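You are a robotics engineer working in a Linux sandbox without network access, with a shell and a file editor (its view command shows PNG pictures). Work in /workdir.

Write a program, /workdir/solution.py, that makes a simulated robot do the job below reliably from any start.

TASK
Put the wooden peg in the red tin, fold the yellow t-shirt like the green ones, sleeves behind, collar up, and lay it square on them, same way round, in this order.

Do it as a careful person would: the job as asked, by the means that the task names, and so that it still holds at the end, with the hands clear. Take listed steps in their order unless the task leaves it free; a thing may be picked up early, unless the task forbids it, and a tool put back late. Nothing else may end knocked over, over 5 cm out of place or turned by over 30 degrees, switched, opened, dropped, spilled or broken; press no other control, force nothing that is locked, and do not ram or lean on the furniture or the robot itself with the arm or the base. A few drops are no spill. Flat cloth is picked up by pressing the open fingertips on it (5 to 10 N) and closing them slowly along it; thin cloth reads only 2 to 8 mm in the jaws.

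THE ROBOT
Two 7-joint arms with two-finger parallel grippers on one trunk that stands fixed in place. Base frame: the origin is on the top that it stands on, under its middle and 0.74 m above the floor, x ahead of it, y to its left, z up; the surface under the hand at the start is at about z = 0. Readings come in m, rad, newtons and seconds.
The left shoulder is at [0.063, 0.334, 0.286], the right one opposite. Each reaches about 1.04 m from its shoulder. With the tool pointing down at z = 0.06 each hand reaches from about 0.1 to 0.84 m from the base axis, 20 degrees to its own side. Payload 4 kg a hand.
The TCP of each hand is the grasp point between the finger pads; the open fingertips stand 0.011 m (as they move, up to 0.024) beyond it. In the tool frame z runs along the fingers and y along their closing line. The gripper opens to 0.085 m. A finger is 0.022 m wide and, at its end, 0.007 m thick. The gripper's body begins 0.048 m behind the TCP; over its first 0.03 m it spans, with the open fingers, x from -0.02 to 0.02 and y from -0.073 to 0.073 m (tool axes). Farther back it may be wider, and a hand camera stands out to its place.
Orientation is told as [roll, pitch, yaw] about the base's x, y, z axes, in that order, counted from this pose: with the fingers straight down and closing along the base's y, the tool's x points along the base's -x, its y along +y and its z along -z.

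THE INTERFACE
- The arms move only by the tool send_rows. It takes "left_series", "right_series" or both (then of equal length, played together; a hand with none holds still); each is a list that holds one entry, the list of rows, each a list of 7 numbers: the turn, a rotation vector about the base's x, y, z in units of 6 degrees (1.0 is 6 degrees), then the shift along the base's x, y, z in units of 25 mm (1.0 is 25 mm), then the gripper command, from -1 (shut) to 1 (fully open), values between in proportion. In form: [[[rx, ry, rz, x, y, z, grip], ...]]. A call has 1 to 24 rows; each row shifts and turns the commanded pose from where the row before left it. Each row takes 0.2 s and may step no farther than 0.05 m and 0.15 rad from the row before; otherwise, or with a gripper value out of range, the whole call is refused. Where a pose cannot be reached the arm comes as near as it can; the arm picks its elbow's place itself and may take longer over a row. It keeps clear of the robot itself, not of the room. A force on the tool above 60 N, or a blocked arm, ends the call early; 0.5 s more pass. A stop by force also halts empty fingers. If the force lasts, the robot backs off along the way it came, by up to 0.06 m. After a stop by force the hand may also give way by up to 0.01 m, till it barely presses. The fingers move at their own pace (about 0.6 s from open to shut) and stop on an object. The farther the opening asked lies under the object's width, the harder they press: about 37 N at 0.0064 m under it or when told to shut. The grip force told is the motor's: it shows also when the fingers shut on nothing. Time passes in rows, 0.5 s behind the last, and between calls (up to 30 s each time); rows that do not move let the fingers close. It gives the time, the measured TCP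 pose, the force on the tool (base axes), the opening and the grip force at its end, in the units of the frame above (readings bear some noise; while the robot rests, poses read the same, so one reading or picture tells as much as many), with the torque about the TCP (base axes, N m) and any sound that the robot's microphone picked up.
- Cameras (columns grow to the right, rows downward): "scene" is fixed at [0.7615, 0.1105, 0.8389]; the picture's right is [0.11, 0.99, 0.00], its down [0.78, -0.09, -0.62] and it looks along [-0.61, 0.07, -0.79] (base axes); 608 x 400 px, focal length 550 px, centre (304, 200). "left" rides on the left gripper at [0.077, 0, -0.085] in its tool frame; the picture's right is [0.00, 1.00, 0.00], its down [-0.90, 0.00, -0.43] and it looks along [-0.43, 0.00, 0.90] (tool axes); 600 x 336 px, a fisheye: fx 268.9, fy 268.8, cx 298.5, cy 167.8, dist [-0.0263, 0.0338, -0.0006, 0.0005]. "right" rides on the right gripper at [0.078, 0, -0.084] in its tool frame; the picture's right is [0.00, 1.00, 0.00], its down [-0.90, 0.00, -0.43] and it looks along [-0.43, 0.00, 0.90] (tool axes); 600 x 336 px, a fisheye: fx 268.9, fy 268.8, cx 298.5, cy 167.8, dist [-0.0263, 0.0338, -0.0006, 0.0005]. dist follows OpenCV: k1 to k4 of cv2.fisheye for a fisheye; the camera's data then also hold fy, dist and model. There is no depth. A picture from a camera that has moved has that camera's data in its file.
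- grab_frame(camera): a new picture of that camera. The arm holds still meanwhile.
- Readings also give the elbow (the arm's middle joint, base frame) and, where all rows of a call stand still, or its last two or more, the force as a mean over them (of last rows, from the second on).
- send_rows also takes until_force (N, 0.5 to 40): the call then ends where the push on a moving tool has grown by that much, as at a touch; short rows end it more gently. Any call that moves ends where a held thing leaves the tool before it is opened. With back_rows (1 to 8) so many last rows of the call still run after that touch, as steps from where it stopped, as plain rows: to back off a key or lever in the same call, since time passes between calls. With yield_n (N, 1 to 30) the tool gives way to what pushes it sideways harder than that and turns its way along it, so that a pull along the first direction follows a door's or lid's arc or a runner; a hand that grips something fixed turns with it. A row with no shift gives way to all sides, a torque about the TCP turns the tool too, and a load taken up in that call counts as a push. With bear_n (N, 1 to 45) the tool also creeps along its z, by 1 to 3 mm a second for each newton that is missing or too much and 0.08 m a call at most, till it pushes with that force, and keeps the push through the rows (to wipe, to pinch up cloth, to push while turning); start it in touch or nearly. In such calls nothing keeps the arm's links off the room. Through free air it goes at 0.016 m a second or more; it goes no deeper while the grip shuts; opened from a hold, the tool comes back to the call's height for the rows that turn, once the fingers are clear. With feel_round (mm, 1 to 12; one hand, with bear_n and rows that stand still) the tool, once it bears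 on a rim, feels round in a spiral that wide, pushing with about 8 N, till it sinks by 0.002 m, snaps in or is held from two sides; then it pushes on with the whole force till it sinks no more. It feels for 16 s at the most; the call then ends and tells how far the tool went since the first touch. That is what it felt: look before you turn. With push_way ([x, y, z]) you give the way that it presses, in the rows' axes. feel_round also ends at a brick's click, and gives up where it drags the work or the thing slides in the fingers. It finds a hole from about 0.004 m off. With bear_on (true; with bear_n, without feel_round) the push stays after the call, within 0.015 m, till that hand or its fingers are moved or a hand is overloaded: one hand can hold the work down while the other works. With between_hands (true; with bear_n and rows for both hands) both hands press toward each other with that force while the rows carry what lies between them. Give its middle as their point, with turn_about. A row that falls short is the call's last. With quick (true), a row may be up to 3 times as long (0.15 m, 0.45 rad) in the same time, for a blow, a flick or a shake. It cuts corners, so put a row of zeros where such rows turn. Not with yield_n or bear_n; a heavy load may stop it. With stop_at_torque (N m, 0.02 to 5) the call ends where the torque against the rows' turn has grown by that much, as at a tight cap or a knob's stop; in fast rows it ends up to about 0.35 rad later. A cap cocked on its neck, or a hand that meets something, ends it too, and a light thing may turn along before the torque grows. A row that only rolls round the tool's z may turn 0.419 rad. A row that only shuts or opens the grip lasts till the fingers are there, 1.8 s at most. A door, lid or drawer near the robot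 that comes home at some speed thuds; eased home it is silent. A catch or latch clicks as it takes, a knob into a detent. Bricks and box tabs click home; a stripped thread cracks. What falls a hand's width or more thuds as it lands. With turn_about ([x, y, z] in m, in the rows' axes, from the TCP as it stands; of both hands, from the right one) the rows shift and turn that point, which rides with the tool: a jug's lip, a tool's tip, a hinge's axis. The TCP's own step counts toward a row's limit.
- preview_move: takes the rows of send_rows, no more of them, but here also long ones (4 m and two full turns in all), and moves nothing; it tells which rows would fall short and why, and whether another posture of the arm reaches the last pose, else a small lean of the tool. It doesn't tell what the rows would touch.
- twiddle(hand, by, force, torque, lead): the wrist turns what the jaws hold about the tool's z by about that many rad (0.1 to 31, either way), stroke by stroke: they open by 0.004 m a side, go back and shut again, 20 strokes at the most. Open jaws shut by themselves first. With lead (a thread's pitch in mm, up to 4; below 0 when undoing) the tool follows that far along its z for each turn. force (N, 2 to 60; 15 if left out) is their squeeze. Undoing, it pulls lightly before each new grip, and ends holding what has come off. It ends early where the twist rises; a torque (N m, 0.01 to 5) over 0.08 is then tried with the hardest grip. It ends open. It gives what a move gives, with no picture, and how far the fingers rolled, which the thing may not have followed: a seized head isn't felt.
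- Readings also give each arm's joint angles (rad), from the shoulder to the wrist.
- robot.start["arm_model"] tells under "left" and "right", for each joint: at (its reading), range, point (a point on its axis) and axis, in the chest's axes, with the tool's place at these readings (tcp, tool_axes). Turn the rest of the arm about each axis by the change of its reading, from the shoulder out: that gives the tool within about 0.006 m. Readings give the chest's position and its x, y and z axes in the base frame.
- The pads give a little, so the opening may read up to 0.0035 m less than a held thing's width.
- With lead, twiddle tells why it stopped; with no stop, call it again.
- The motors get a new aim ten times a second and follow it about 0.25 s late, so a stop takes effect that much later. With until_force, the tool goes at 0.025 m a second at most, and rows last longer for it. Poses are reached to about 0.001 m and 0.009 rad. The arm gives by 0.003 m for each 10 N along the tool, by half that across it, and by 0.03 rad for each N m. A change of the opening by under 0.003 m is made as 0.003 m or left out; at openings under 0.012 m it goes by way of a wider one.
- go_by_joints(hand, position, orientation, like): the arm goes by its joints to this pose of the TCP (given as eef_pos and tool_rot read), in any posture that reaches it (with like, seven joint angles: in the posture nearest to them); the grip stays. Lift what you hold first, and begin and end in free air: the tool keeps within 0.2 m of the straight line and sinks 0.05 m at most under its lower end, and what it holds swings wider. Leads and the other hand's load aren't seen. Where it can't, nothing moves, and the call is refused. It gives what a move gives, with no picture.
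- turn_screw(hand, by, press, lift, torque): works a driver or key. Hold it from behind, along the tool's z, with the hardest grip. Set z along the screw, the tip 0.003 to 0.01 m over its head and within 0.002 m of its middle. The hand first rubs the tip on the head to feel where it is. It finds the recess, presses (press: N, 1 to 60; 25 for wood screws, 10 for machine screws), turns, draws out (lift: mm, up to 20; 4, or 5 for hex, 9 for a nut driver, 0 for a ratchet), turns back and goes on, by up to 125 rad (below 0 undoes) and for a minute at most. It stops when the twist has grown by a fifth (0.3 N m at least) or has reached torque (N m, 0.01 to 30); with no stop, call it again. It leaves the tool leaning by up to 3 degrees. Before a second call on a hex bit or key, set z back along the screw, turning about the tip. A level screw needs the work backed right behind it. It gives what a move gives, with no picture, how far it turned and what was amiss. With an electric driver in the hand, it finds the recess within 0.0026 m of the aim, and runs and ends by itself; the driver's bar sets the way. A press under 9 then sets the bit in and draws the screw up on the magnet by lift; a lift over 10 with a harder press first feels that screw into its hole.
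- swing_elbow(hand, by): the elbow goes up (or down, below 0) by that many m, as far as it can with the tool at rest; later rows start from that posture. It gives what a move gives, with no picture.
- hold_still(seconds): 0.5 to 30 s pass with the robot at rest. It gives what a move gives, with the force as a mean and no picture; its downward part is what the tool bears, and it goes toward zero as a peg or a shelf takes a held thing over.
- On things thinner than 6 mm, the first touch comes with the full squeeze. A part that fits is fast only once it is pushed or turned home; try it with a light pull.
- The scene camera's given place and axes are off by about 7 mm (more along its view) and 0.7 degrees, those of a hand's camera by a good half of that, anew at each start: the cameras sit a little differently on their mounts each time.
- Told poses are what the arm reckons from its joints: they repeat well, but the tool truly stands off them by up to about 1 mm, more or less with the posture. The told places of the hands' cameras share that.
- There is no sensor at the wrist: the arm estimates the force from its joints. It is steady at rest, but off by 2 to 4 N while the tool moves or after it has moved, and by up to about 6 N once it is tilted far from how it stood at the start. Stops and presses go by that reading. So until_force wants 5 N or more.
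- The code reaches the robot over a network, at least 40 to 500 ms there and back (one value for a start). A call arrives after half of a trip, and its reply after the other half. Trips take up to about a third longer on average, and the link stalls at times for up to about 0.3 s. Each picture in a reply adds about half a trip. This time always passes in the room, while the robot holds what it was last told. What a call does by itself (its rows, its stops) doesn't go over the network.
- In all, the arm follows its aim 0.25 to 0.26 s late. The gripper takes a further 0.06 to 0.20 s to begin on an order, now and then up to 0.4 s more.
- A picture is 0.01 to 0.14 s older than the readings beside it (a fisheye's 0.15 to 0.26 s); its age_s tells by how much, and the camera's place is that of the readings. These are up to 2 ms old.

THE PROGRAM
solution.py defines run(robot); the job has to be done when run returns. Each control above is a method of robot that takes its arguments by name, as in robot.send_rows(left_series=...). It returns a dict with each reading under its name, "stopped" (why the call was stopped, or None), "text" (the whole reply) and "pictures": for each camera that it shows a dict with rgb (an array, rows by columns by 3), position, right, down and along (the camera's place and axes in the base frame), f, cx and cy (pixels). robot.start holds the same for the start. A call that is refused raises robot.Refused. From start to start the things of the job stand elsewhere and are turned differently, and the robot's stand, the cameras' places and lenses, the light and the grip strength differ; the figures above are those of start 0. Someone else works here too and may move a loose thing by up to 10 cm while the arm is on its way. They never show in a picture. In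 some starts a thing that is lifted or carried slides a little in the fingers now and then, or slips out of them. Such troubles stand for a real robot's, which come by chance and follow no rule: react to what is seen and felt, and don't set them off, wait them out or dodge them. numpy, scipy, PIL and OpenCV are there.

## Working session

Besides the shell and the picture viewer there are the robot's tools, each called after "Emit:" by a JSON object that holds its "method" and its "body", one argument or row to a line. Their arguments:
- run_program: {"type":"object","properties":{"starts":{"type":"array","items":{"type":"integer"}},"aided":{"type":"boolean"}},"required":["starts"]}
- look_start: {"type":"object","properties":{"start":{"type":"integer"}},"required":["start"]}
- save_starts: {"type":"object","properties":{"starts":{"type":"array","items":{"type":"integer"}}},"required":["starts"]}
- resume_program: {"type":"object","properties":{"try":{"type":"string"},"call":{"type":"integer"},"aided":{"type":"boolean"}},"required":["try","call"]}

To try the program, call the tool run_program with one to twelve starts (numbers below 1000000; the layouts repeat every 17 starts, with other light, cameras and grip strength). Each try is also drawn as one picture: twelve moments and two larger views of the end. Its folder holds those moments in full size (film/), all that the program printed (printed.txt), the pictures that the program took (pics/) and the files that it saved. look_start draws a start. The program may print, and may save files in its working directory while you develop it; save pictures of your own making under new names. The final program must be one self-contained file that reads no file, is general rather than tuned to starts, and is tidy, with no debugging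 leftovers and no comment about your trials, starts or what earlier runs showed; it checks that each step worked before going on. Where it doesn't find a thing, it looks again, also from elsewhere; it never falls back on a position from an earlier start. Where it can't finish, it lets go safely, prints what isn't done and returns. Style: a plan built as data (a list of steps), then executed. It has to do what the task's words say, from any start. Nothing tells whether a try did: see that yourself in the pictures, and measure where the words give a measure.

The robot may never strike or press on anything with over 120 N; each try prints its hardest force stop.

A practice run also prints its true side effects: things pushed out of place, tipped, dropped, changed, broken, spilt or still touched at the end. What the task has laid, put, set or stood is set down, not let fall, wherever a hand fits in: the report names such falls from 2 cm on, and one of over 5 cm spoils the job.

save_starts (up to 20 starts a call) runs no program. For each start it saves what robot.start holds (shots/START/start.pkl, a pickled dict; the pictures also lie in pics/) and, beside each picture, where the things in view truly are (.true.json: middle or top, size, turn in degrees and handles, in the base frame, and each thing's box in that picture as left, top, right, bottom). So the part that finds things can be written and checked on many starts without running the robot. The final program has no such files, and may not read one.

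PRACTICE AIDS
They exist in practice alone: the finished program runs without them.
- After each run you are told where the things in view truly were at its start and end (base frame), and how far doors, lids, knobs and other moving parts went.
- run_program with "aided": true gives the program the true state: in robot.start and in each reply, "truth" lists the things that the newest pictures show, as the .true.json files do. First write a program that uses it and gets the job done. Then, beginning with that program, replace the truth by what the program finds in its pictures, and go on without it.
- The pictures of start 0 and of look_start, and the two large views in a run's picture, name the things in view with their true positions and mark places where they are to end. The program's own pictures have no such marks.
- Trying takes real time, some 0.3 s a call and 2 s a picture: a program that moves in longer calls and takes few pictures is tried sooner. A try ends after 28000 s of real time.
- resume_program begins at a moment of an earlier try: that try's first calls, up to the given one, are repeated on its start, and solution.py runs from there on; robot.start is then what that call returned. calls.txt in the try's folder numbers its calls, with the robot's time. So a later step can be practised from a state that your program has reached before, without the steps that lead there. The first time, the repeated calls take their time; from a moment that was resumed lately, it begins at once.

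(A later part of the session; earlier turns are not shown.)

```bash
cd /workdir && cat src/d_eye.py src/e_find.py
```

```text
# ---------------------------------------------------------------- seeing

def blur(layer, cells):
    return cv2.GaussianBlur(layer.astype(np.float32), (0, 0), cells)


def disc(cells):
    return cv2.getStructuringElement(cv2.MORPH_ELLIPSE, (cells, cells))


def morph(mask, how, cells):
    return cv2.morphologyEx(mask.astype(np.uint8), how, disc(cells)) > 0


class Lens:
    """A hand's fisheye camera, with its true seat on the mount and its colour cast."""

    def __init__(self):
        self.mount = np.zeros(6)    # shift and turn off the told place, in the camera's axes
        self.cast = np.zeros(2)     # redness and yellowness of the bare table

    @staticmethod
    def frame(picture):
        return np.array([picture["right"], picture["down"], picture["along"]])

    def rays(self, picture, points):
        told = (points - picture["position"]) @ self.frame(picture).T
        return (told - self.mount[:3]) @ Rotation.from_rotvec(self.mount[3:]).as_matrix()

    def pixels(self, picture, points):
        """Columns and rows of the points, and whether the fingers leave them in view."""
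        rays = self.rays(picture, points)
        radius = np.hypot(rays[..., 0], rays[..., 1]) + 1e-9
        angle = np.arctan2(radius, rays[..., 2])
        scale = angle * np.polyval([*picture["dist"][::-1], 1.0], angle ** 2) / radius
        across, down = rays[..., 0] * scale, rays[..., 1] * scale
        column, row = picture["cx"] + picture["f"] * across, picture["cy"] + picture["fy"] * down
        off_finger = np.abs(across) - 4.2 * picture["opening"]
        lowest = np.select([off_finger < -0.1, off_finger > 0.17], [0.48, 0.27], 0.09 + 0.8 * picture["opening"])
        clear = (angle < 1.0) & (row > 1) & (down < lowest)
        return column.astype(np.float32), row.astype(np.float32), clear

    def calibrate(self, pictures):
        """Find the cast, and the seat with which the table's grain agrees in all pictures."""
        whole = Chart(self, pictures)
        tints = np.stack([whole.redness, whole.yellowness], -1)[whole.seen & whole.near((0.12, 0), 0.28)]
        self.cast = self.cast + np.median(tints[np.abs(tints).max(1) < 0.3], axis=0)
        charts = [Chart(self, [p]) for p in pictures]
        bare = np.array([morph(c.bare(), cv2.MORPH_ERODE, 9) for c in charts])
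        shared = bare.sum(0) > 1
        if shared.sum() < 3000:
            return
        spots, shown = whole.place(np.argwhere(shared)[::4]), bare[:, shared][:, ::4]

        def misfit(mount, grains):
            self.mount = mount
            values = []
            for picture, grain in zip(pictures, grains):
                ways = self.rays(picture, spots) @ self.frame(picture)
                seen_at = picture["position"] - ways * picture["position"][2] / ways[:, 2:]
                values.append(whole.sample(grain, seen_at))
            mean = (values * shown).sum(0) / shown.sum(0)
            return np.concatenate([(values - mean)[shown] / 0.02, mount / 0.005])

        for cells in (3.0, 1.8, 1.0):
            grains = [(blur(c.light * b, cells) / (blur(b, cells) + 1e-3)
                       - blur(c.light * b, 3 * cells) / (blur(b, 3 * cells) + 1e-3)) * b
                      for c, b in ((c, c.bare()) for c in charts)]
            self.mount = least_squares(misfit, self.mount, args=(grains,), loss="soft_l1", jac=(
                lambda m, g: np.stack([(misfit(m + d, g) - misfit(m - d, g)) / 6e-4
                                       for d in 3e-4 * np.eye(6)], 1)), max_nfev=15).x
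        if np.abs(self.mount).max() > 0.03:
            self.mount = np.zeros(6)


class Chart:
    """A plan view of the level z, put together from pictures, and its colours as masks."""

    CELL = 0.002
    ORIGIN = np.array([-0.25, -0.7])
    SHAPE = (600, 700)

    def __init__(self, lens, pictures, z=0.0):
        self.z = z
        self.points = self.place(np.stack(np.indices(self.SHAPE), -1))
        self.rgb = np.zeros((*self.SHAPE, 3), np.float32)
        finest = np.full(self.SHAPE, np.inf)
        for picture in pictures:
            column, row, clear = lens.pixels(picture, self.points)
            coarseness = np.linalg.norm(self.points - picture["position"], axis=-1)
            better = clear & (coarseness < finest)
            view = cv2.remap(picture["rgb"].astype(np.float32), column, row, cv2.INTER_LINEAR)
            self.rgb[better], finest[better] = view[better], coarseness[better]
        self.seen = np.isfinite(finest)
        red, green, blue = np.moveaxis(np.log(blur(self.rgb, 0.6) + 12), -1, 0)
        self.light = (red + green + blue) / 3
        self.redness = (red - green - lens.cast[0]) * self.seen
        self.yellowness = (green - blue - lens.cast[1]) * self.seen

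    def place(self, cells):
        """Base coordinates of cells given as (row, column)."""
        flat = self.ORIGIN + self.CELL * np.asarray(cells, float)
        return np.concatenate([flat, np.full_like(flat[..., :1], self.z)], -1)

    def sample(self, layer, points):
        cells = np.moveaxis((np.asarray(points)[..., :2] - self.ORIGIN) / self.CELL, -1, 0)
        return map_coordinates(layer.astype(np.float32, copy=False), cells, order=1)

    def near(self, point, radius):
        return np.linalg.norm(self.points[..., :2] - np.asarray(point)[:2], axis=-1) < radius

    def bare(self):
        grey = self.seen & (np.abs(self.redness + self.yellowness) < 0.15) & (self.yellowness - self.redness < 0.15)
        usual = np.median(self.light[grey]) if grey.any() else 0.0
        return morph(morph(grey & (self.light < usual + 0.3), cv2.MORPH_CLOSE, 3), cv2.MORPH_OPEN, 5)

    def yellow(self):
        return (self.yellowness > 0.38) & (self.redness > -0.03) & (self.redness < 0.48)

    def green(self):
        return (self.yellowness - self.redness > 0.22) & (self.redness < -0.03)

    def orange(self):
        return (self.redness > 0.42) & (self.yellowness > 0.22)

    def red(self):
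        return (self.redness > 0.45) & (self.redness > 2.4 * self.yellowness)

    def wooden(self):
        return ((self.redness + self.yellowness > 0.3) & (self.yellowness > 0.13) & (self.yellowness < 0.5)
                & (self.redness > 0.05) & (self.redness < 0.48))

    def blobs(self, mask, least_area):
        """The mask's patches with their holes filled, largest first."""
        outlines, _ = cv2.findContours(mask.astype(np.uint8), cv2.RETR_EXTERNAL, cv2.CHAIN_APPROX_NONE)
        outlines = [o for o in outlines if cv2.contourArea(o) * self.CELL ** 2 > least_area]
        return [Blob(self, o) for o in sorted(outlines, key=cv2.contourArea, reverse=True)]


class Blob:
    """A patch of a chart, with the smallest rectangle round it."""

    def __init__(self, chart, outline):
        self.chart = chart
        self.mask = cv2.drawContours(np.zeros(chart.SHAPE, np.uint8), [outline], -1, 1, cv2.FILLED) > 0
        self.outline = chart.place(outline[:, 0, ::-1])
        self.points = chart.points[self.mask]
        self.area = len(self.points) * chart.CELL ** 2
        self.whole = bool(chart.seen[morph(self.mask, cv2.MORPH_DILATE, 5)].all())
        corners = chart.place(cv2.boxPoints(cv2.minAreaRect(outline))[:, ::-1])
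        short, long = sorted([corners[1] - corners[0], corners[2] - corners[1]], key=np.linalg.norm)
        self.middle, self.axis = corners.mean(0), unit(long)
        self.length, self.width = np.linalg.norm([long, short], axis=1) + chart.CELL
        self.fullness = self.area / (self.length * self.width)


# ---------------------------------------------------------------- finding things

PEG_HEIGHT = 0.016
TIN_HEIGHT = 0.04
PILE_HEIGHT = 0.04


@dataclass
class Frame:
    """A place on the table with a direction: ahead along the axis, aside to the left of it."""
    origin: np.ndarray
    axis: np.ndarray

    def point(self, ahead, aside=0.0, z=0.0):
        return at(self.origin + ahead * self.axis + aside * left_of(self.axis), z)

    def measure(self, points):
        offset = np.asarray(points) - self.origin
        return offset @ self.axis, offset @ left_of(self.axis)


def fit_line(points, way):
    """The straight line through most of the points, as a frame that points roughly that way."""
    line = cv2.fitLine(np.float32(points[:, :2] * 1000), cv2.DIST_HUBER, 0, 0.01, 0.001).ravel()
    axis = at(line[:2])
    return Frame(at(line[2:] / 1000), axis * np.sign(axis @ way))


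def find_table_edge(chart):
    """The table's front edge: the axis points off the table."""
    bare = chart.bare()
    beyond = chart.seen & ~bare & ~morph(chart.yellow() | chart.green(), cv2.MORPH_DILATE, 7)
    rim = bare & morph(morph(beyond, cv2.MORPH_OPEN, 11), cv2.MORPH_DILATE, 3)
    lines = cv2.HoughLines(rim.astype(np.uint8), 2, np.radians(0.5), 80)
    for reach, angle in [] if lines is None else lines[:, 0]:
        normal = np.array([np.sin(angle), np.cos(angle), 0.0])
        distance = reach * chart.CELL + at(chart.ORIGIN) @ normal
        outward = normal * np.sign(distance)
        if outward[0] > 0.3 and abs(distance) > 0.25:
            points = chart.points[rim]
            line = fit_line(points[np.abs(points @ normal - distance) < 0.012], left_of(outward))
            return Frame(line.origin, -left_of(line.axis))
    return None


def find_tin(chart):
    for blob in chart.blobs(morph(chart.red(), cv2.MORPH_CLOSE, 5), 0.006):
        if blob.whole and blob.fullness > 0.8 and blob.width > 0.06 and blob.length < 0.22:
            return blob
    return None


def find_peg(chart):
    """The slim wooden thing that lies on the table, on the pile or in the tin."""
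    cloth = morph(morph(chart.yellow(), cv2.MORPH_OPEN, 11), cv2.MORPH_DILATE, 7)
    ground = chart.bare() | chart.red() | chart.green()
    wood = morph(morph(chart.wooden() & ~cloth, cv2.MORPH_CLOSE, 5), cv2.MORPH_OPEN, 3)
    pegs = []
    for blob in chart.blobs(wood, 5e-4):
        if blob.whole and 0.07 < blob.length < 0.14 and blob.width < 0.035 and blob.fullness > 0.55:
            ring = morph(blob.mask, cv2.MORPH_DILATE, 15) & ~morph(blob.mask, cv2.MORPH_DILATE, 7)
            pegs.append((ground[ring].mean(), blob))
    share, peg = max(pegs, key=lambda p: p[0], default=(0, None))
    return peg if share > 0.5 else None


def middle_of(chart, mask):
    """The middle of the mask's largest patch, if there is one as large as a coin."""
    blobs = chart.blobs(morph(mask, cv2.MORPH_OPEN, 3), 2.5e-4)
    return blobs[0].points.mean(0) if blobs else None


@dataclass
class Pile:
    frame: Frame        # at its middle; the axis points from the collar to the fold
    length: float
    width: float
    height: float
    emblem: np.ndarray  # the printed pot
    outline: np.ndarray

    @property
    def middle(self):
        return at(self.frame.origin, self.height)


def find_pile(chart):
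    """The green oblong with a printed pot on it; the pot lies far from the collar."""
    cloth = chart.green() | morph(chart.orange() & ~chart.red(), cv2.MORPH_DILATE, 7)
    for blob in chart.blobs(morph(cloth, cv2.MORPH_OPEN, 7), 0.03):
        pot = middle_of(chart, chart.orange() & blob.mask)
        if pot is None or not blob.whole or blob.fullness < 0.7 or blob.length > 0.36:
            continue
        down = compass(near_angle(bearing(blob.axis), bearing(pot - blob.middle), np.pi / 2))
        frame, length, width = square_up(blob, Frame(blob.middle, down))
        return Pile(frame, length, width, chart.z, pot, blob.outline)
    return None


def square_up(blob, frame):
    """Middle, direction, length and width of a folded shirt, by its two sides and its fold."""
    ahead, aside = frame.measure(blob.outline)
    waist = np.abs(ahead - (ahead.max() + ahead.min()) / 2) < 0.33 * np.ptp(ahead)
    sides = [fit_line(blob.outline[waist & (sign * aside > 0)], frame.axis) for sign in (1, -1)]
    frame = Frame((sides[0].origin + sides[1].origin) / 2, unit(sides[0].axis + sides[1].axis))
    width = frame.measure(sides[0].origin)[1] - frame.measure(sides[1].origin)[1]
    ahead, aside = frame.measure(blob.outline)
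    top, foot = ahead.min(), np.median(ahead[(np.abs(aside) < 0.35 * width) & (ahead > 0)])
    return Frame(frame.point((top + foot) / 2), frame.axis), foot - top, width


def height_of(marks):
    """The height of a mark from pairs of a camera's place and where it sees the mark at z = 0."""
    rows = [np.column_stack([np.eye(2), (seen - eye)[:2] / eye[2]]) for eye, seen in marks]
    return np.linalg.lstsq(np.vstack(rows), np.concatenate([s[:2] for _, s in marks]), rcond=None)[0][2]


@dataclass
class Shirt:
    blob: Blob
    collar: Frame       # between the collar's two points; the axis points toward the hem
    hem: dict           # by side, +1 for left of the axis: frames at the hem's corners, axis along the hem


def find_collar(chart, blob):
    """The collar lies beyond the printed plant: two points with a hollow between them."""
    inner = morph(blob.mask, cv2.MORPH_ERODE, 7)
    pot, leaves = middle_of(chart, chart.orange() & inner), chart.points[chart.green() & inner]
    if pot is None or len(leaves) < 50:
        return None
    frame = Frame(leaves.mean(0), unit(pot - leaves.mean(0)))
    for _ in range(3):
        ahead, aside = frame.measure(blob.outline)
        top = [np.flatnonzero((ahead < 0.05) & (np.abs(aside - sign * 0.055) < 0.035)) for sign in (1, -1)]
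        if not all(len(t) for t in top):
            return None
        left, right = (blob.outline[t[ahead[t] < ahead[t].min() + 0.002]].mean(0) for t in top)
        frame = Frame(at((left + right) / 2), unit(left_of(right - left)))
    ahead, aside = frame.measure(blob.outline)
    hollow = ahead[np.abs(aside) < 0.015].min()
    return frame if 0.004 < hollow < 0.04 and 0.08 < np.linalg.norm(left - right) < 0.16 else None


def find_hem(blob, collar):
    """The two sharpest corners of the end that lies away from the collar."""
    outline, count = blob.outline, len(blob.outline)
    before, after = np.roll(outline, 25, 0) - outline, np.roll(outline, -25, 0) - outline
    angle = np.arctan2(np.cross(after, before)[:, 2], (after * before).sum(1))
    angle = (angle * np.sign(np.cross(outline, np.roll(outline, -1, 0))[:, 2].sum())) % (2 * np.pi)
    distance = np.linalg.norm(outline - collar.origin, axis=1)
    angle[distance < 0.64 * distance.max()] = np.inf
    first = np.argmin(angle)
    second = np.argmin(np.where(np.linalg.norm(outline - outline[first], axis=1) > 0.13, angle, np.inf))
    if angle[second] > np.radians(125):
        return None
    corners = []
    for tip, other in ((first, second), (second, first)):
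        sense = 1 if (other - tip) % count < count / 2 else -1
        hem, seam = (fit_line(edge, edge[-1] - edge[0]) for edge in
                     (outline[(tip + way * np.arange(5, 42)) % count] for way in (sense, -sense)))
        if abs(hem.axis @ seam.axis) > 0.8:
            return None
        crossing = seam.measure(hem.origin)[1] / (hem.axis @ left_of(seam.axis))
        corners.append(Frame(hem.point(-crossing), hem.axis))
    return dict(zip((-1, 1), sorted(corners, key=lambda c: collar.measure(c.origin)[1])))


def find_cloth(chart):
    blobs = chart.blobs(morph(chart.yellow(), cv2.MORPH_OPEN, 3), 0.02)
    return blobs[0] if blobs and blobs[0].whole else None


def find_shirt(blob):
    collar = find_collar(blob.chart, blob)
    hem = collar and find_hem(blob, collar)
    return Shirt(blob, collar, hem) if hem else None
```

```bash
cd /workdir && cat src/f_job.py; cat dev/build.sh dev/proxy.py dev/v2.py
```

```text
# ---------------------------------------------------------------- the robot at work

EYE = "right"                                   # the hand that does the looking
CAMERA = np.array([0.078, 0.0, -0.084])         # its camera's place in the tool frame
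# Viewpoints as x, y, the camera's height, and the hand's heading against the arm's direction.
OVERVIEW = [(0.25, -0.08, 0.55, 2.2), (0.25, -0.08, 0.55, -0.9), (0.48, 0.18, 0.53, -0.5),
            (0.22, 0.22, 0.50, 0.5), (0.30, 0.12, 0.32, 1.6)]
ELSEWHERE = [(0.36, 0.34, 0.42, 0.0), (0.50, -0.10, 0.55, 1.0), (0.35, -0.38, 0.55, 1.2),
             (0.12, 0.15, 0.45, -0.6)]


class Job:
    """What the steps share: the arms, the camera, and what has been seen so far."""

    def __init__(self, robot):
        self.robot, self.arms, self.lens = robot, Arms(robot), Lens()
        self.overview = []
        self.last_seen = {}         # by finder: where its thing was
        self.table_edge = None
        self.pile = None

    def picture(self):
        picture = self.robot.grab_frame(camera=EYE)["pictures"][EYE]
        return {**picture, "opening": self.arms.width(EYE)}

    def look(self, x, y, height, turn=0.0):
        """A picture from straight above the point (x, y)."""
        place = np.array([x, y, height])
        for change in (0, 0.3, -0.3, 0.6, -0.6, 1.0, -1.0, 0):
            pose = Pose(place, self.arms.azimuth(EYE, place) + turn + change, -0.2)
            for _ in range(4):
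                pose = self.arms.eased(EYE, pose.shifted(place - pose.tcp() - pose.axes() @ CAMERA), True)
            if (np.linalg.norm(place - pose.tcp() - pose.axes() @ CAMERA) < 0.015
                    and self.arms.strain(EYE, pose.tip, pose.heading, pose.lean, pose.roll) < 0.002):
                break
        self.arms.travel(EYE, pose)
        return self.picture()

    def chart(self, pictures, z):
        return Chart(self.lens, pictures, z)

    def note(self, finder, pictures, z):
        thing = finder(self.chart(pictures, z))
        if thing is not None:
            self.last_seen[finder] = thing.middle
        return thing

    def locate(self, name, finder, z, height, heading=None):
        """Find a thing, and measure it from straight above; sweep the table if it has gone."""
        viewpoints, sweep = OVERVIEW[1:4] + ELSEWHERE, []
        for _ in range(len(viewpoints) + 3):
            guess = self.last_seen.pop(finder, None)
            if guess is not None:
                turn = 0.0 if heading is None else near_angle(heading - self.arms.azimuth(EYE, guess), 0.3, np.pi)
                pictures, thing = [], None
                for turn in (turn, turn - np.copysign(np.pi / 2, turn)):
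                    if thing is None:
                        pictures.append(self.look(*guess[:2], height, turn))
                        thing = self.note(finder, pictures, z)
                if thing is not None and np.linalg.norm((thing.middle - guess)[:2]) < 0.13 * height:
                    return thing
                sweep += pictures
            if finder not in self.last_seen and viewpoints:
                sweep.append(self.look(*viewpoints.pop(0)))
                self.note(finder, sweep, z)
        raise Trouble(f"the {name} was not found")

    def still_there(self, blob, colour):
        """Whether what the camera shows of a thing from here lies where it was measured."""
        chart = self.chart([self.picture()], blob.middle[2])
        inside = morph(blob.mask, cv2.MORPH_ERODE, 11) & chart.seen
        return inside.sum() < 100 or colour(chart)[inside].mean() > 0.8


def survey(job):
    """Look over the table, calibrate the camera on it, and note where things are."""
    job.arms.park("left")
    job.arms.jaws([EYE], OPEN)
    pictures = [job.look(*viewpoint) for viewpoint in OVERVIEW]
    job.lens.calibrate(pictures)
    pictures = pictures[:-1]
    for viewpoint in ELSEWHERE:
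        job.table_edge = find_table_edge(job.chart(pictures, 0.0))
        if job.table_edge:
            break
        pictures.append(job.look(*viewpoint))
    else:
        raise Trouble("the table's edge was not found")
    for finder, z in ((find_peg, PEG_HEIGHT), (find_tin, TIN_HEIGHT), (find_pile, PILE_HEIGHT), (find_cloth, 0.0)):
        job.note(finder, pictures, z)


# ---------------------------------------------------------------- the peg

def lies_in(peg, tin):
    ahead, aside = Frame(tin.middle, tin.axis).measure(peg.outline)
    return np.abs(ahead).max() < tin.length / 2 + 0.002 and np.abs(aside).max() < tin.width / 2


def peg_poses(job, peg, tin):
    """The poses that take the peg and set it down along the tin, as upright as the arm allows."""
    arms, options = job.arms, []
    for flip_peg, flip_tin, lean, roll in product((1, -1), (1, -1), np.radians(np.arange(-36, 37, 3)),
                                                  np.radians(np.arange(-24, 25, 3))):
        clearance = 0.003 + 0.011 * abs(np.sin(lean))
        take = arms.unwound(EYE, Pose(at(peg.middle, clearance), bearing(flip_peg * peg.axis), lean))
        put = arms.unwound(EYE, Pose(at(tin.middle, clearance + 0.004), bearing(flip_tin * tin.axis), lean, roll))
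        cost = np.hypot(lean, roll)
        for pose in (take, put):
            cost += 30 * arms.strain(EYE, pose.tip + 0.06 * UP, pose.heading, lean, pose.roll)
            cost += max(0.0, abs(pose.heading - arms.azimuth(EYE, pose.tip)) - 2.0)
        options.append((cost, take, put))
    return min(options, key=lambda option: option[0])[1:]


def take_peg(job, peg, tin):
    """Grasp and lift the peg.  Returns the pose that will set it down, or None if it got away."""
    arms = job.arms
    for _ in range(4):
        take, put = peg_poses(job, peg, tin)
        arms.travel(EYE, take.shifted(0.07 * UP))
        seen = job.note(find_peg, [job.picture()], PEG_HEIGHT - 0.004)
        if seen is None:
            return None
        settled = np.linalg.norm(seen.middle - peg.middle) < 0.008 and abs(seen.axis @ peg.axis) > 0.99
        peg = seen
        if settled:
            break
    else:
        return None
    take = replace(take, tip=at(peg.middle, take.tip[2]),
                   heading=near_angle(bearing(peg.axis), take.heading, np.pi))
    arms.opening[EYE] = 0.05
    arms.move({EYE: [take.shifted(0.05 * UP)]})
    arms.glide({EYE: [take]}, 0.1, until_force=10)
    arms.jaws([EYE], 0.0)
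    arms.glide({EYE: [take.shifted(0.12 * UP)]}, 0.12)
    return put if holds_peg(job) else None


def holds_peg(job):
    return 0.007 < job.arms.width(EYE) < 0.03


def peg_offset(job, picture):
    """How far the held peg's middle lies ahead of the fingertips, by its free end."""
    pose = job.arms.pose(EYE)
    chart = job.chart([picture], pose.tip[2] + PEG_HEIGHT - 0.004)
    ahead, aside = Frame(at(pose.tip, chart.z), compass(pose.heading)).measure(chart.points)
    end = morph(chart.wooden(), cv2.MORPH_OPEN, 3) & (np.abs(aside) < 0.012) & (np.abs(ahead - 0.055) < 0.04)
    return np.percentile(ahead[end], 99) if end.sum() > 15 else None


def set_peg_down(job, peg, tin, put):
    """Carry the peg into the tin, and let go of it only when it is down."""
    arms = job.arms
    for _ in range(4):
        turn = put.heading - arms.azimuth(EYE, put.tip)
        picture = job.look(*tin.middle[:2], 0.33, turn)
        if not holds_peg(job):
            return
        seen = job.note(find_tin, [picture], TIN_HEIGHT)
        if seen is None:
            seen = job.locate("tin", find_tin, TIN_HEIGHT, 0.36)
        moved, tin = np.linalg.norm(seen.middle - tin.middle) > 0.025, seen
        put = arms.unwound(EYE, replace(put, tip=at(tin.middle, put.tip[2]),
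                                        heading=near_angle(bearing(tin.axis), put.heading, np.pi)))
        if moved:
            continue
        arms.travel(EYE, put.shifted(0.065 * UP))
        end = peg_offset(job, job.picture())
        LOG("peg end", end, peg.length / 2)
        if end is not None:
            put = put.shifted(-np.clip(end - peg.length / 2, -0.03, 0.03) * compass(put.heading))
        if not job.still_there(tin, lambda chart: chart.red() | chart.wooden()):
            continue
        arms.move({EYE: [put.shifted(0.05 * UP)]}, may_roll=True)
        arms.glide({EYE: [put.shifted(-0.001 * UP)]}, 0.1, may_roll=True, until_force=7)
        if not holds_peg(job) or arms.pose(EYE).tip[2] < put.tip[2] + 0.014:
            break
        arms.back_off([EYE], 0.05)
    else:
        raise Trouble("the peg could not be brought down into the tin")
    arms.jaws([EYE], 0.032)
    arms.back_off([EYE], 0.07)


def put_peg_in_tin(job):
    for _ in range(6):
        job.arms.jaws([EYE], OPEN)
        tin = job.locate("tin", find_tin, TIN_HEIGHT, 0.34)
        peg = job.locate("peg", find_peg, PEG_HEIGHT - 0.004, 0.34)
        LOG("tin", tin.middle, bearing(tin.axis), tin.length, tin.width, "peg", peg.middle, bearing(peg.axis), peg.length)
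        if lies_in(peg, tin):
            return
        put = take_peg(job, peg, tin)
        if put is not None:
            set_peg_down(job, peg, tin, put)
            if job.arms.opening[EYE] > 0:
                job.last_seen[find_peg] = job.last_seen.get(find_tin, tin.middle)
    raise Trouble("the peg does not lie in the tin")


# ---------------------------------------------------------------- the shirt

SHIRT_LENGTH = 0.487        # from the collar's points to the hem
SHIRT_HALF_WIDTH = 0.18
FOLD = 0.098                # from the shirt's middle line to each side fold
SHOULDER_INSET = 0.05       # the pinches' distances from the ends of a side fold
HEM_INSET = 0.018
PINCH_OPENING = 0.04
GRIP_ASIDE = 0.06           # the last fold's pinches, from the middle line
SPLAY = 0.25
STEER = 0.0
SLACK = 0.003
LAST_OPENING = 0.04


def holds_cloth(job, hand):
    return 0.0012 < job.arms.width(hand) < 0.016


def pinch(job, spots, opening=PINCH_OPENING):
    """Press the open fingertips on the cloth and close them along it, in each hand's spot."""
    arms, press = job.arms, dict(bear_n=7, push_way=[0, 0, -1])
    hands = list(spots)
    for _ in range(3):
        arms.move({h: [spots[h].shifted(0.012 * UP)] for h in hands}, 0.15)
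        arms.jaws(hands, opening, 8, **press)
        arms.jaws(hands, 0.0, 4, **press)
        arms.glide({h: [spots[h].shifted(0.025 * UP)] for h in hands}, 0.06)
        hands = [h for h in hands if not holds_cloth(job, h)]
        if not hands:
            return
        arms.jaws(hands, opening)
        arms.back_off(hands, 0.01)
    raise Trouble("the fingers did not catch the cloth")


def reach_for(job, spots, cloth, opening=PINCH_OPENING):
    """Bring the hands over their spots.  False if the cloth no longer lies where it was seen."""
    arms = job.arms
    ready = {h: arms.eased(h, spots[h]).drawn_back(0.13) for h in HANDS}
    for hand in (EYE, "left"):
        arms.travel(hand, apart(ready)[hand])
    arms.opening = dict.fromkeys(HANDS, opening)
    arms.move({h: [ready[h]] for h in HANDS})
    return job.still_there(cloth, lambda chart: ~chart.bare())


def carry(job, paths, speed):
    """Move the pinched cloth along the paths, and see that neither hand has lost it."""
    stopped = job.arms.glide(paths, speed)
    if stopped or not all(holds_cloth(job, h) for h in paths):
        raise Trouble(f"the cloth was not carried through: {stopped or 'it left the fingers'}")


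def let_go(job):
    job.arms.jaws(HANDS, 0.03)
    job.arms.back_off(HANDS, 0.14)
    job.arms.park("left")
    job.arms.jaws([EYE], OPEN)


def by_hand(job, one, other):
    """Give each of two poses to the hand on whose side it lies."""
    right, left = sorted((one, other), key=lambda pose: pose.tip[1])
    return {h: job.arms.unwound(h, pose) for h, pose in (("right", right), ("left", left))}


def bar(spots, stations):
    """Both hands' paths while they hold a line of cloth between them.

    A station is the line's middle, its direction from the right hand to the left, its length,
    and a roll.  The hands turn with the line.
    """
    first = bearing(spots["left"].tip - spots["right"].tip)
    return {h: [replace(spots[h], tip=middle + sign * way * length / 2, roll=roll,
                        heading=spots[h].heading + near_angle(bearing(way) - first))
                for middle, way, length, roll in stations]
            for h, sign in (("left", 1), ("right", -1))}


def see_shirt(job):
    """The shirt with its collar and hem."""
    for turn in (0.0, 1.0, 2.0):
        cloth = job.locate("yellow t-shirt", find_cloth, 0.004, 0.55, bearing(job.table_edge.axis) + turn)
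        shirt = find_shirt(cloth)
        if shirt:
            return shirt
    raise Trouble("the t-shirt's collar and hem were not made out")


def see_pile(job):
    """The pile from straight above."""
    pile = job.locate("pile of green t-shirts", find_pile, PILE_HEIGHT, 0.45)
    LOG("pile", pile.middle, np.degrees(bearing(pile.frame.axis)), pile.length, pile.width)
    return pile


def work_place(job, shirt, pile):
    """Where the first fold is to lie: along the table's edge, clear of the pile and the arms."""
    edge = job.table_edge
    along = left_of(edge.axis) * np.sign(left_of(edge.axis) @ shirt.collar.axis)
    line = Frame(edge.point(-0.017), along)
    line = Frame(line.point(line.measure(shirt.blob.middle)[0]), along)
    columns = [at(job.arms.shoulder[h]) + 0.048 * compass(a) for h in HANDS for a in np.arange(0, 6.3, 0.3)]
    things = np.vstack([pile.outline, columns])
    ahead = line.measure(things)[0][(line.origin - things) @ edge.axis < 2 * FOLD + 0.06]
    low, high = max(ahead[ahead < 0], default=-np.inf), min(ahead[ahead > 0], default=0.3)
    gap = np.clip((high - low - SHIRT_LENGTH) / 2, 0.01, 0.03)
    return Frame(line.point(min(high, 0.36) - gap - SHIRT_LENGTH), along)


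def fold_first_side(job):
    """Lift the shirt by the fold line on the table edge's side, and lay it out over that side."""
    pile, front = see_pile(job), job.table_edge.axis
    for _ in range(3):
        shirt = see_shirt(job)
        place = work_place(job, shirt, pile)
        side = int(np.sign(left_of(place.axis) @ front))
        corner = shirt.hem[side]
        shoulder = Pose(shirt.collar.point(SHOULDER_INSET, side * FOLD), bearing(shirt.collar.axis))
        hem = Pose(corner.point(SHIRT_HALF_WIDTH - FOLD, -side * HEM_INSET), bearing(side * left_of(corner.axis)))
        spots = by_hand(job, shoulder, hem)
        if reach_for(job, spots, shirt.blob):
            break
    LOG("first", shirt.collar, shirt.hem, place, spots)
    pinch(job, spots)
    span = spots["left"].tip - spots["right"].tip
    middle, way = spots["right"].tip + span / 2, place.axis * np.sign(place.axis @ span)
    length = SHIRT_LENGTH - SHOULDER_INSET - HEM_INSET - SLACK
    goal = place.point(SHOULDER_INSET + length / 2)
    held = {h: replace(spots[h], heading=near_angle(bearing(span), spots[h].heading, np.pi)) for h in HANDS}
    carry(job, bar(held, [(at(middle, 0.06), unit(span), min(np.linalg.norm(span) + 0.01, length), 0),
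                          (at(goal + ((middle - goal) @ front - 0.07) * front, 0.2), way, length - 0.025, 0),
                          (at(goal - 0.24 * front, 0.37), way, length, 0),
                          (at(goal - 0.285 * front, 0.35), way, length, 0)]), 0.2)
    carry(job, bar(held, [(at(goal - back * front, z), way, length, side * roll) for back, z, roll in
                          ((0.285, 0.285, 0), (0.15, 0.135, 0.1), (0.04, 0.04, 0.15), (0, 0.02, 0.15))]), 0.15)
    let_go(job)
    job.side = side
    job.last_seen[find_cloth] = place.point(SHIRT_LENGTH / 2) - 0.15 * front


def laid_out(shirt, side):
    """The frame of a shirt that lies flat, by its collar and its seam on that side; and its length."""
    ahead, aside = shirt.collar.measure(shirt.blob.outline)
    seam = fit_line(shirt.blob.outline[(side * aside > 0.04) & (ahead > 0.26) & (ahead < 0.44)], shirt.collar.axis)
    frame = Frame(shirt.collar.origin, seam.axis)
    ahead, aside = frame.measure(shirt.blob.outline)
    return frame, float(np.median(ahead[(np.abs(aside) < 0.07) & (ahead > 0.2)])), seam


def half_widths(frame, blob, stations):
    ahead, aside = frame.measure(blob.outline)
    return np.array([[np.mean(side * aside[(np.abs(ahead - s) < 0.012) & (side * aside > 0.03)]) for side in (-1, 1)]
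                     for s in stations])


def fold_second_side(job):
    """Lift the other fold line, swing it inward until that side hangs, and lay it back over it."""
    side = -job.side
    for _ in range(3):
        shirt = see_shirt(job)
        frame, length, seam = laid_out(shirt, side)
        LOG("second", frame, length, frame.measure(seam.origin), np.round(half_widths(frame, shirt.blob, (0.07, 0.15, 0.25, 0.35, 0.45)), 3).tolist())
        centre = frame.measure(seam.origin)[1] - side * SHIRT_HALF_WIDTH
        spots = by_hand(job, Pose(frame.point(SHOULDER_INSET, side * FOLD), bearing(frame.axis)),
                        Pose(frame.point(length - HEM_INSET, side * FOLD + centre), bearing(frame.axis)))
        if reach_for(job, spots, shirt.blob):
            break
    pinch(job, spots)
    span = spots["left"].tip - spots["right"].tip
    middle, inward = spots["right"].tip + span / 2, -side * left_of(frame.axis)
    tuck = [(at(middle + shift * inward, z), unit(span), np.linalg.norm(span), 0) for shift, z in
            ((0.03, 0.07), (0.09, 0.14), (0.16, 0.17), (0.17, 0.13), (0.09, 0.065), (0.0, 0.015))]
    carry(job, bar(spots, tuck), 0.13)
    let_go(job)
    job.last_seen[find_cloth] = frame.point(length / 2)


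def lay_on_pile(job):
    """Lift the strip across its middle and lay it on the pile, the loose ends first."""
    arms = job.arms
    for _ in range(3):
        pile = see_pile(job)
        shirt = see_shirt(job)
        strip, length, width = square_up(shirt.blob, Frame(shirt.blob.middle, shirt.collar.axis))
        LOG("strip", strip, length, width, strip.measure(shirt.collar.origin), np.round(half_widths(strip, shirt.blob, (-0.18, -0.1, 0, 0.1, 0.2)), 3).tolist())
        middle = strip.point(-0.002)
        across, goal_across = left_of(strip.axis), left_of(pile.frame.axis)
        sense = np.sign(goal_across[1])
        tips = {"left": middle + sense * GRIP_ASIDE * across, "right": middle - sense * GRIP_ASIDE * across}
        way, goal_way, gap = sense * across, sense * goal_across, 2 * GRIP_ASIDE
        top = pile.height
        lift = [(at(middle, 0.15), way, gap, 0), (at(middle, top + 0.29), way, gap, 0),
                (at((middle + pile.frame.point(-0.13)) / 2, top + 0.29), unit(way + goal_way), gap, 0),
                (pile.frame.point(-0.13, 0, top + 0.28), goal_way, gap, 0)]
        lay = [(pile.frame.point(ahead, 0, top + z), goal_way, gap, 0) for ahead, z in
               ((-0.122, 0.234), (0.0, 0.109), (0.078, 0.044), (0.111, 0.019))]
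        options = []
        for facing in (1, -1):
            spots = {h: arms.unwound(h, Pose(tips[h], bearing(facing * way), facing * sign * SPLAY))
                     for h, sign in (("left", 1), ("right", -1))}
            turn = near_angle(bearing(goal_way) - bearing(way))
            worst = 0
            for h in HANDS:
                start = spots[h].heading - arms.azimuth(h, tips[h])
                end = spots[h].heading + turn - arms.azimuth(h, pile.frame.point(-0.13))
                whole = near_angle((start + end) / 2) - (start + end) / 2
                spots[h] = replace(spots[h], heading=spots[h].heading + whole)
                worst = max(worst, abs(start + whole), abs(end + whole))
            options.append((worst + 0.3 * facing, facing, spots))
        LOG("options", [o[:2] for o in options])
        _, facing, spots = min(options, key=lambda o: o[0])
        if reach_for(job, spots, shirt.blob, LAST_OPENING):
            break
    pinch(job, spots, LAST_OPENING)
    carry(job, bar(spots, lift[:1]), 0.15)
    steered = {h: replace(p, lean=p.lean + np.sign(p.lean) * STEER) for h, p in spots.items()}
    carry(job, bar(steered, lift[1:]), 0.15)
    job.robot.grab_frame(camera="scene")
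    carry(job, bar(steered, lay[:2]), 0.12)
    carry(job, bar(spots, lay[2:]), 0.12)
    let_go(job)
    job.last_seen[find_cloth] = pile.middle
    cloth = job.locate("yellow t-shirt", find_cloth, top + 0.015, 0.45)
    ahead, aside = pile.frame.measure(cloth.outline)
    LOG("result", np.round([ahead.min(), ahead.max(), aside.min(), aside.max()], 3), np.round(half_widths(pile.frame, cloth, (-0.08, -0.04, 0, 0.05, 0.1)), 3).tolist())


PLAN = [
    ("look over the table", survey),
    ("put the peg in the tin", put_peg_in_tin),
    ("fold the t-shirt's first side behind", fold_first_side),
    ("fold its second side behind", fold_second_side),
    ("fold it in half and lay it on the pile", lay_on_pile),
]


def run(robot):
    job = Job(robot)
    for number, (name, step) in enumerate(PLAN):
        try:
            step(job)
        except Trouble as trouble:
            print(f"Stopped: {trouble}.  Not done:", "; ".join(name for name, _ in PLAN[number:]))
            return
    print("Done.")
cd /workdir; cat src/*.py dev/proxy.py $1 > solution.py; python3 -c "import ast;ast.parse(open('solution.py').read())"


# ================= development wrapper (not part of the final program)
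import pickle as _pk, time as _tm, traceback as _tb
_LOG = open('log.txt', 'w'); _T0 = _tm.time(); TAG = ['']
def log(*a): print(*a, file=_LOG, flush=True)
def LOG(*a): log('   >>', *a)
np.set_printoptions(precision=4, suppress=True)
class _Proxy:
    def __init__(s, r):
        s._r = r; s.start = r.start; s.Refused = r.Refused; s._n = 0; s._f = open('replies.pkl', 'wb')
        _pk.dump(('start', {}, r.start), s._f); s._f.flush()
    def __getattr__(s, name):
        def call(**k):
            s._n += 1
            import sys
            st = []; f = sys._getframe(1)
            while f and len(st) < 7: st.append(f.f_code.co_name); f = f.f_back
            st = [x for x in st if x not in ('send', 'glide', 'move', '<listcomp>', '<genexpr>', 'run', '_run', '<module>')][:3]
            try: L = getattr(s._r, name)(**k)
            except s.Refused as e:
                log(s._n, name, st, 'REFUSED', e); _pk.dump((name, k, str(e)), s._f); s._f.flush(); raise
            _pk.dump((name, dict(k, _stack=st), L), s._f); s._f.flush()
            if name == 'send_rows':
                log(s._n, '<'.join(st), f"t={L['t']} real={_tm.time()-_T0:.0f}", 'STOP ' + str(L['stopped']) if L['stopped'] else '',
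                    *[f"| {h[0]} {np.round(L[h+'_eef_pos'],3).tolist()} w={L[h+'_width']} g={L[h+'_grasp_force']} Fz={L[h+'_ft_force'][2]} j={np.round(L[h+'_joint angles'],1).tolist()}" for h in HANDS if h + '_series' in k],
                    *[kk + ':' + str(v)[:200] for kk, v in L.items() if 'short' in kk or 'note' in kk or 'sound' in kk])
            elif name == 'go_by_joints':
                h = k['hand']; log(s._n, 'GBJ', '<'.join(st), f"t={L['t']} real={_tm.time()-_T0:.0f}", 'STOP ' + str(L['stopped']) if L['stopped'] else '', h[0], np.round(L[h+'_eef_pos'],3).tolist(), 'like', np.round(k['like'],1).tolist(), 'got', np.round(L[h+'_joint angles'],1).tolist(), 'w', L[h+'_width'])
            elif name == 'preview_move': log(s._n, name, '<'.join(st), L['text'][:260].replace('\n', ' '))
            else: log(s._n, name, k, '<'.join(st))
            return L
        return call
_run = run
def run(robot):
    import os; log('cwd', os.getcwd())
    if 'variant' in globals(): variant(robot)
    try: _run(_Proxy(robot))
    except Exception: log(_tb.format_exc()); print(_tb.format_exc()[-600:])

def variant(robot):
    import os; k = int(os.getcwd().split('start')[-1]) if 'start' in os.getcwd() else 0
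    v = dict(zip('GRIP_ASIDE SPLAY STEER LAST_OPENING'.split(), [(0.06,0.25,0,0.04),(0.06,0.25,0.25,0.04),(0.07,0.2,0,0.04),(0.06,0.25,0,0.05),(0.05,0.35,0,0.04),(0.07,0.2,0,0.05)][k % 6]))
    v['SLACK'] = 0.009 if (k // 6) % 2 else 0.002
    globals().update(v); LOG('variant', k, v)
```

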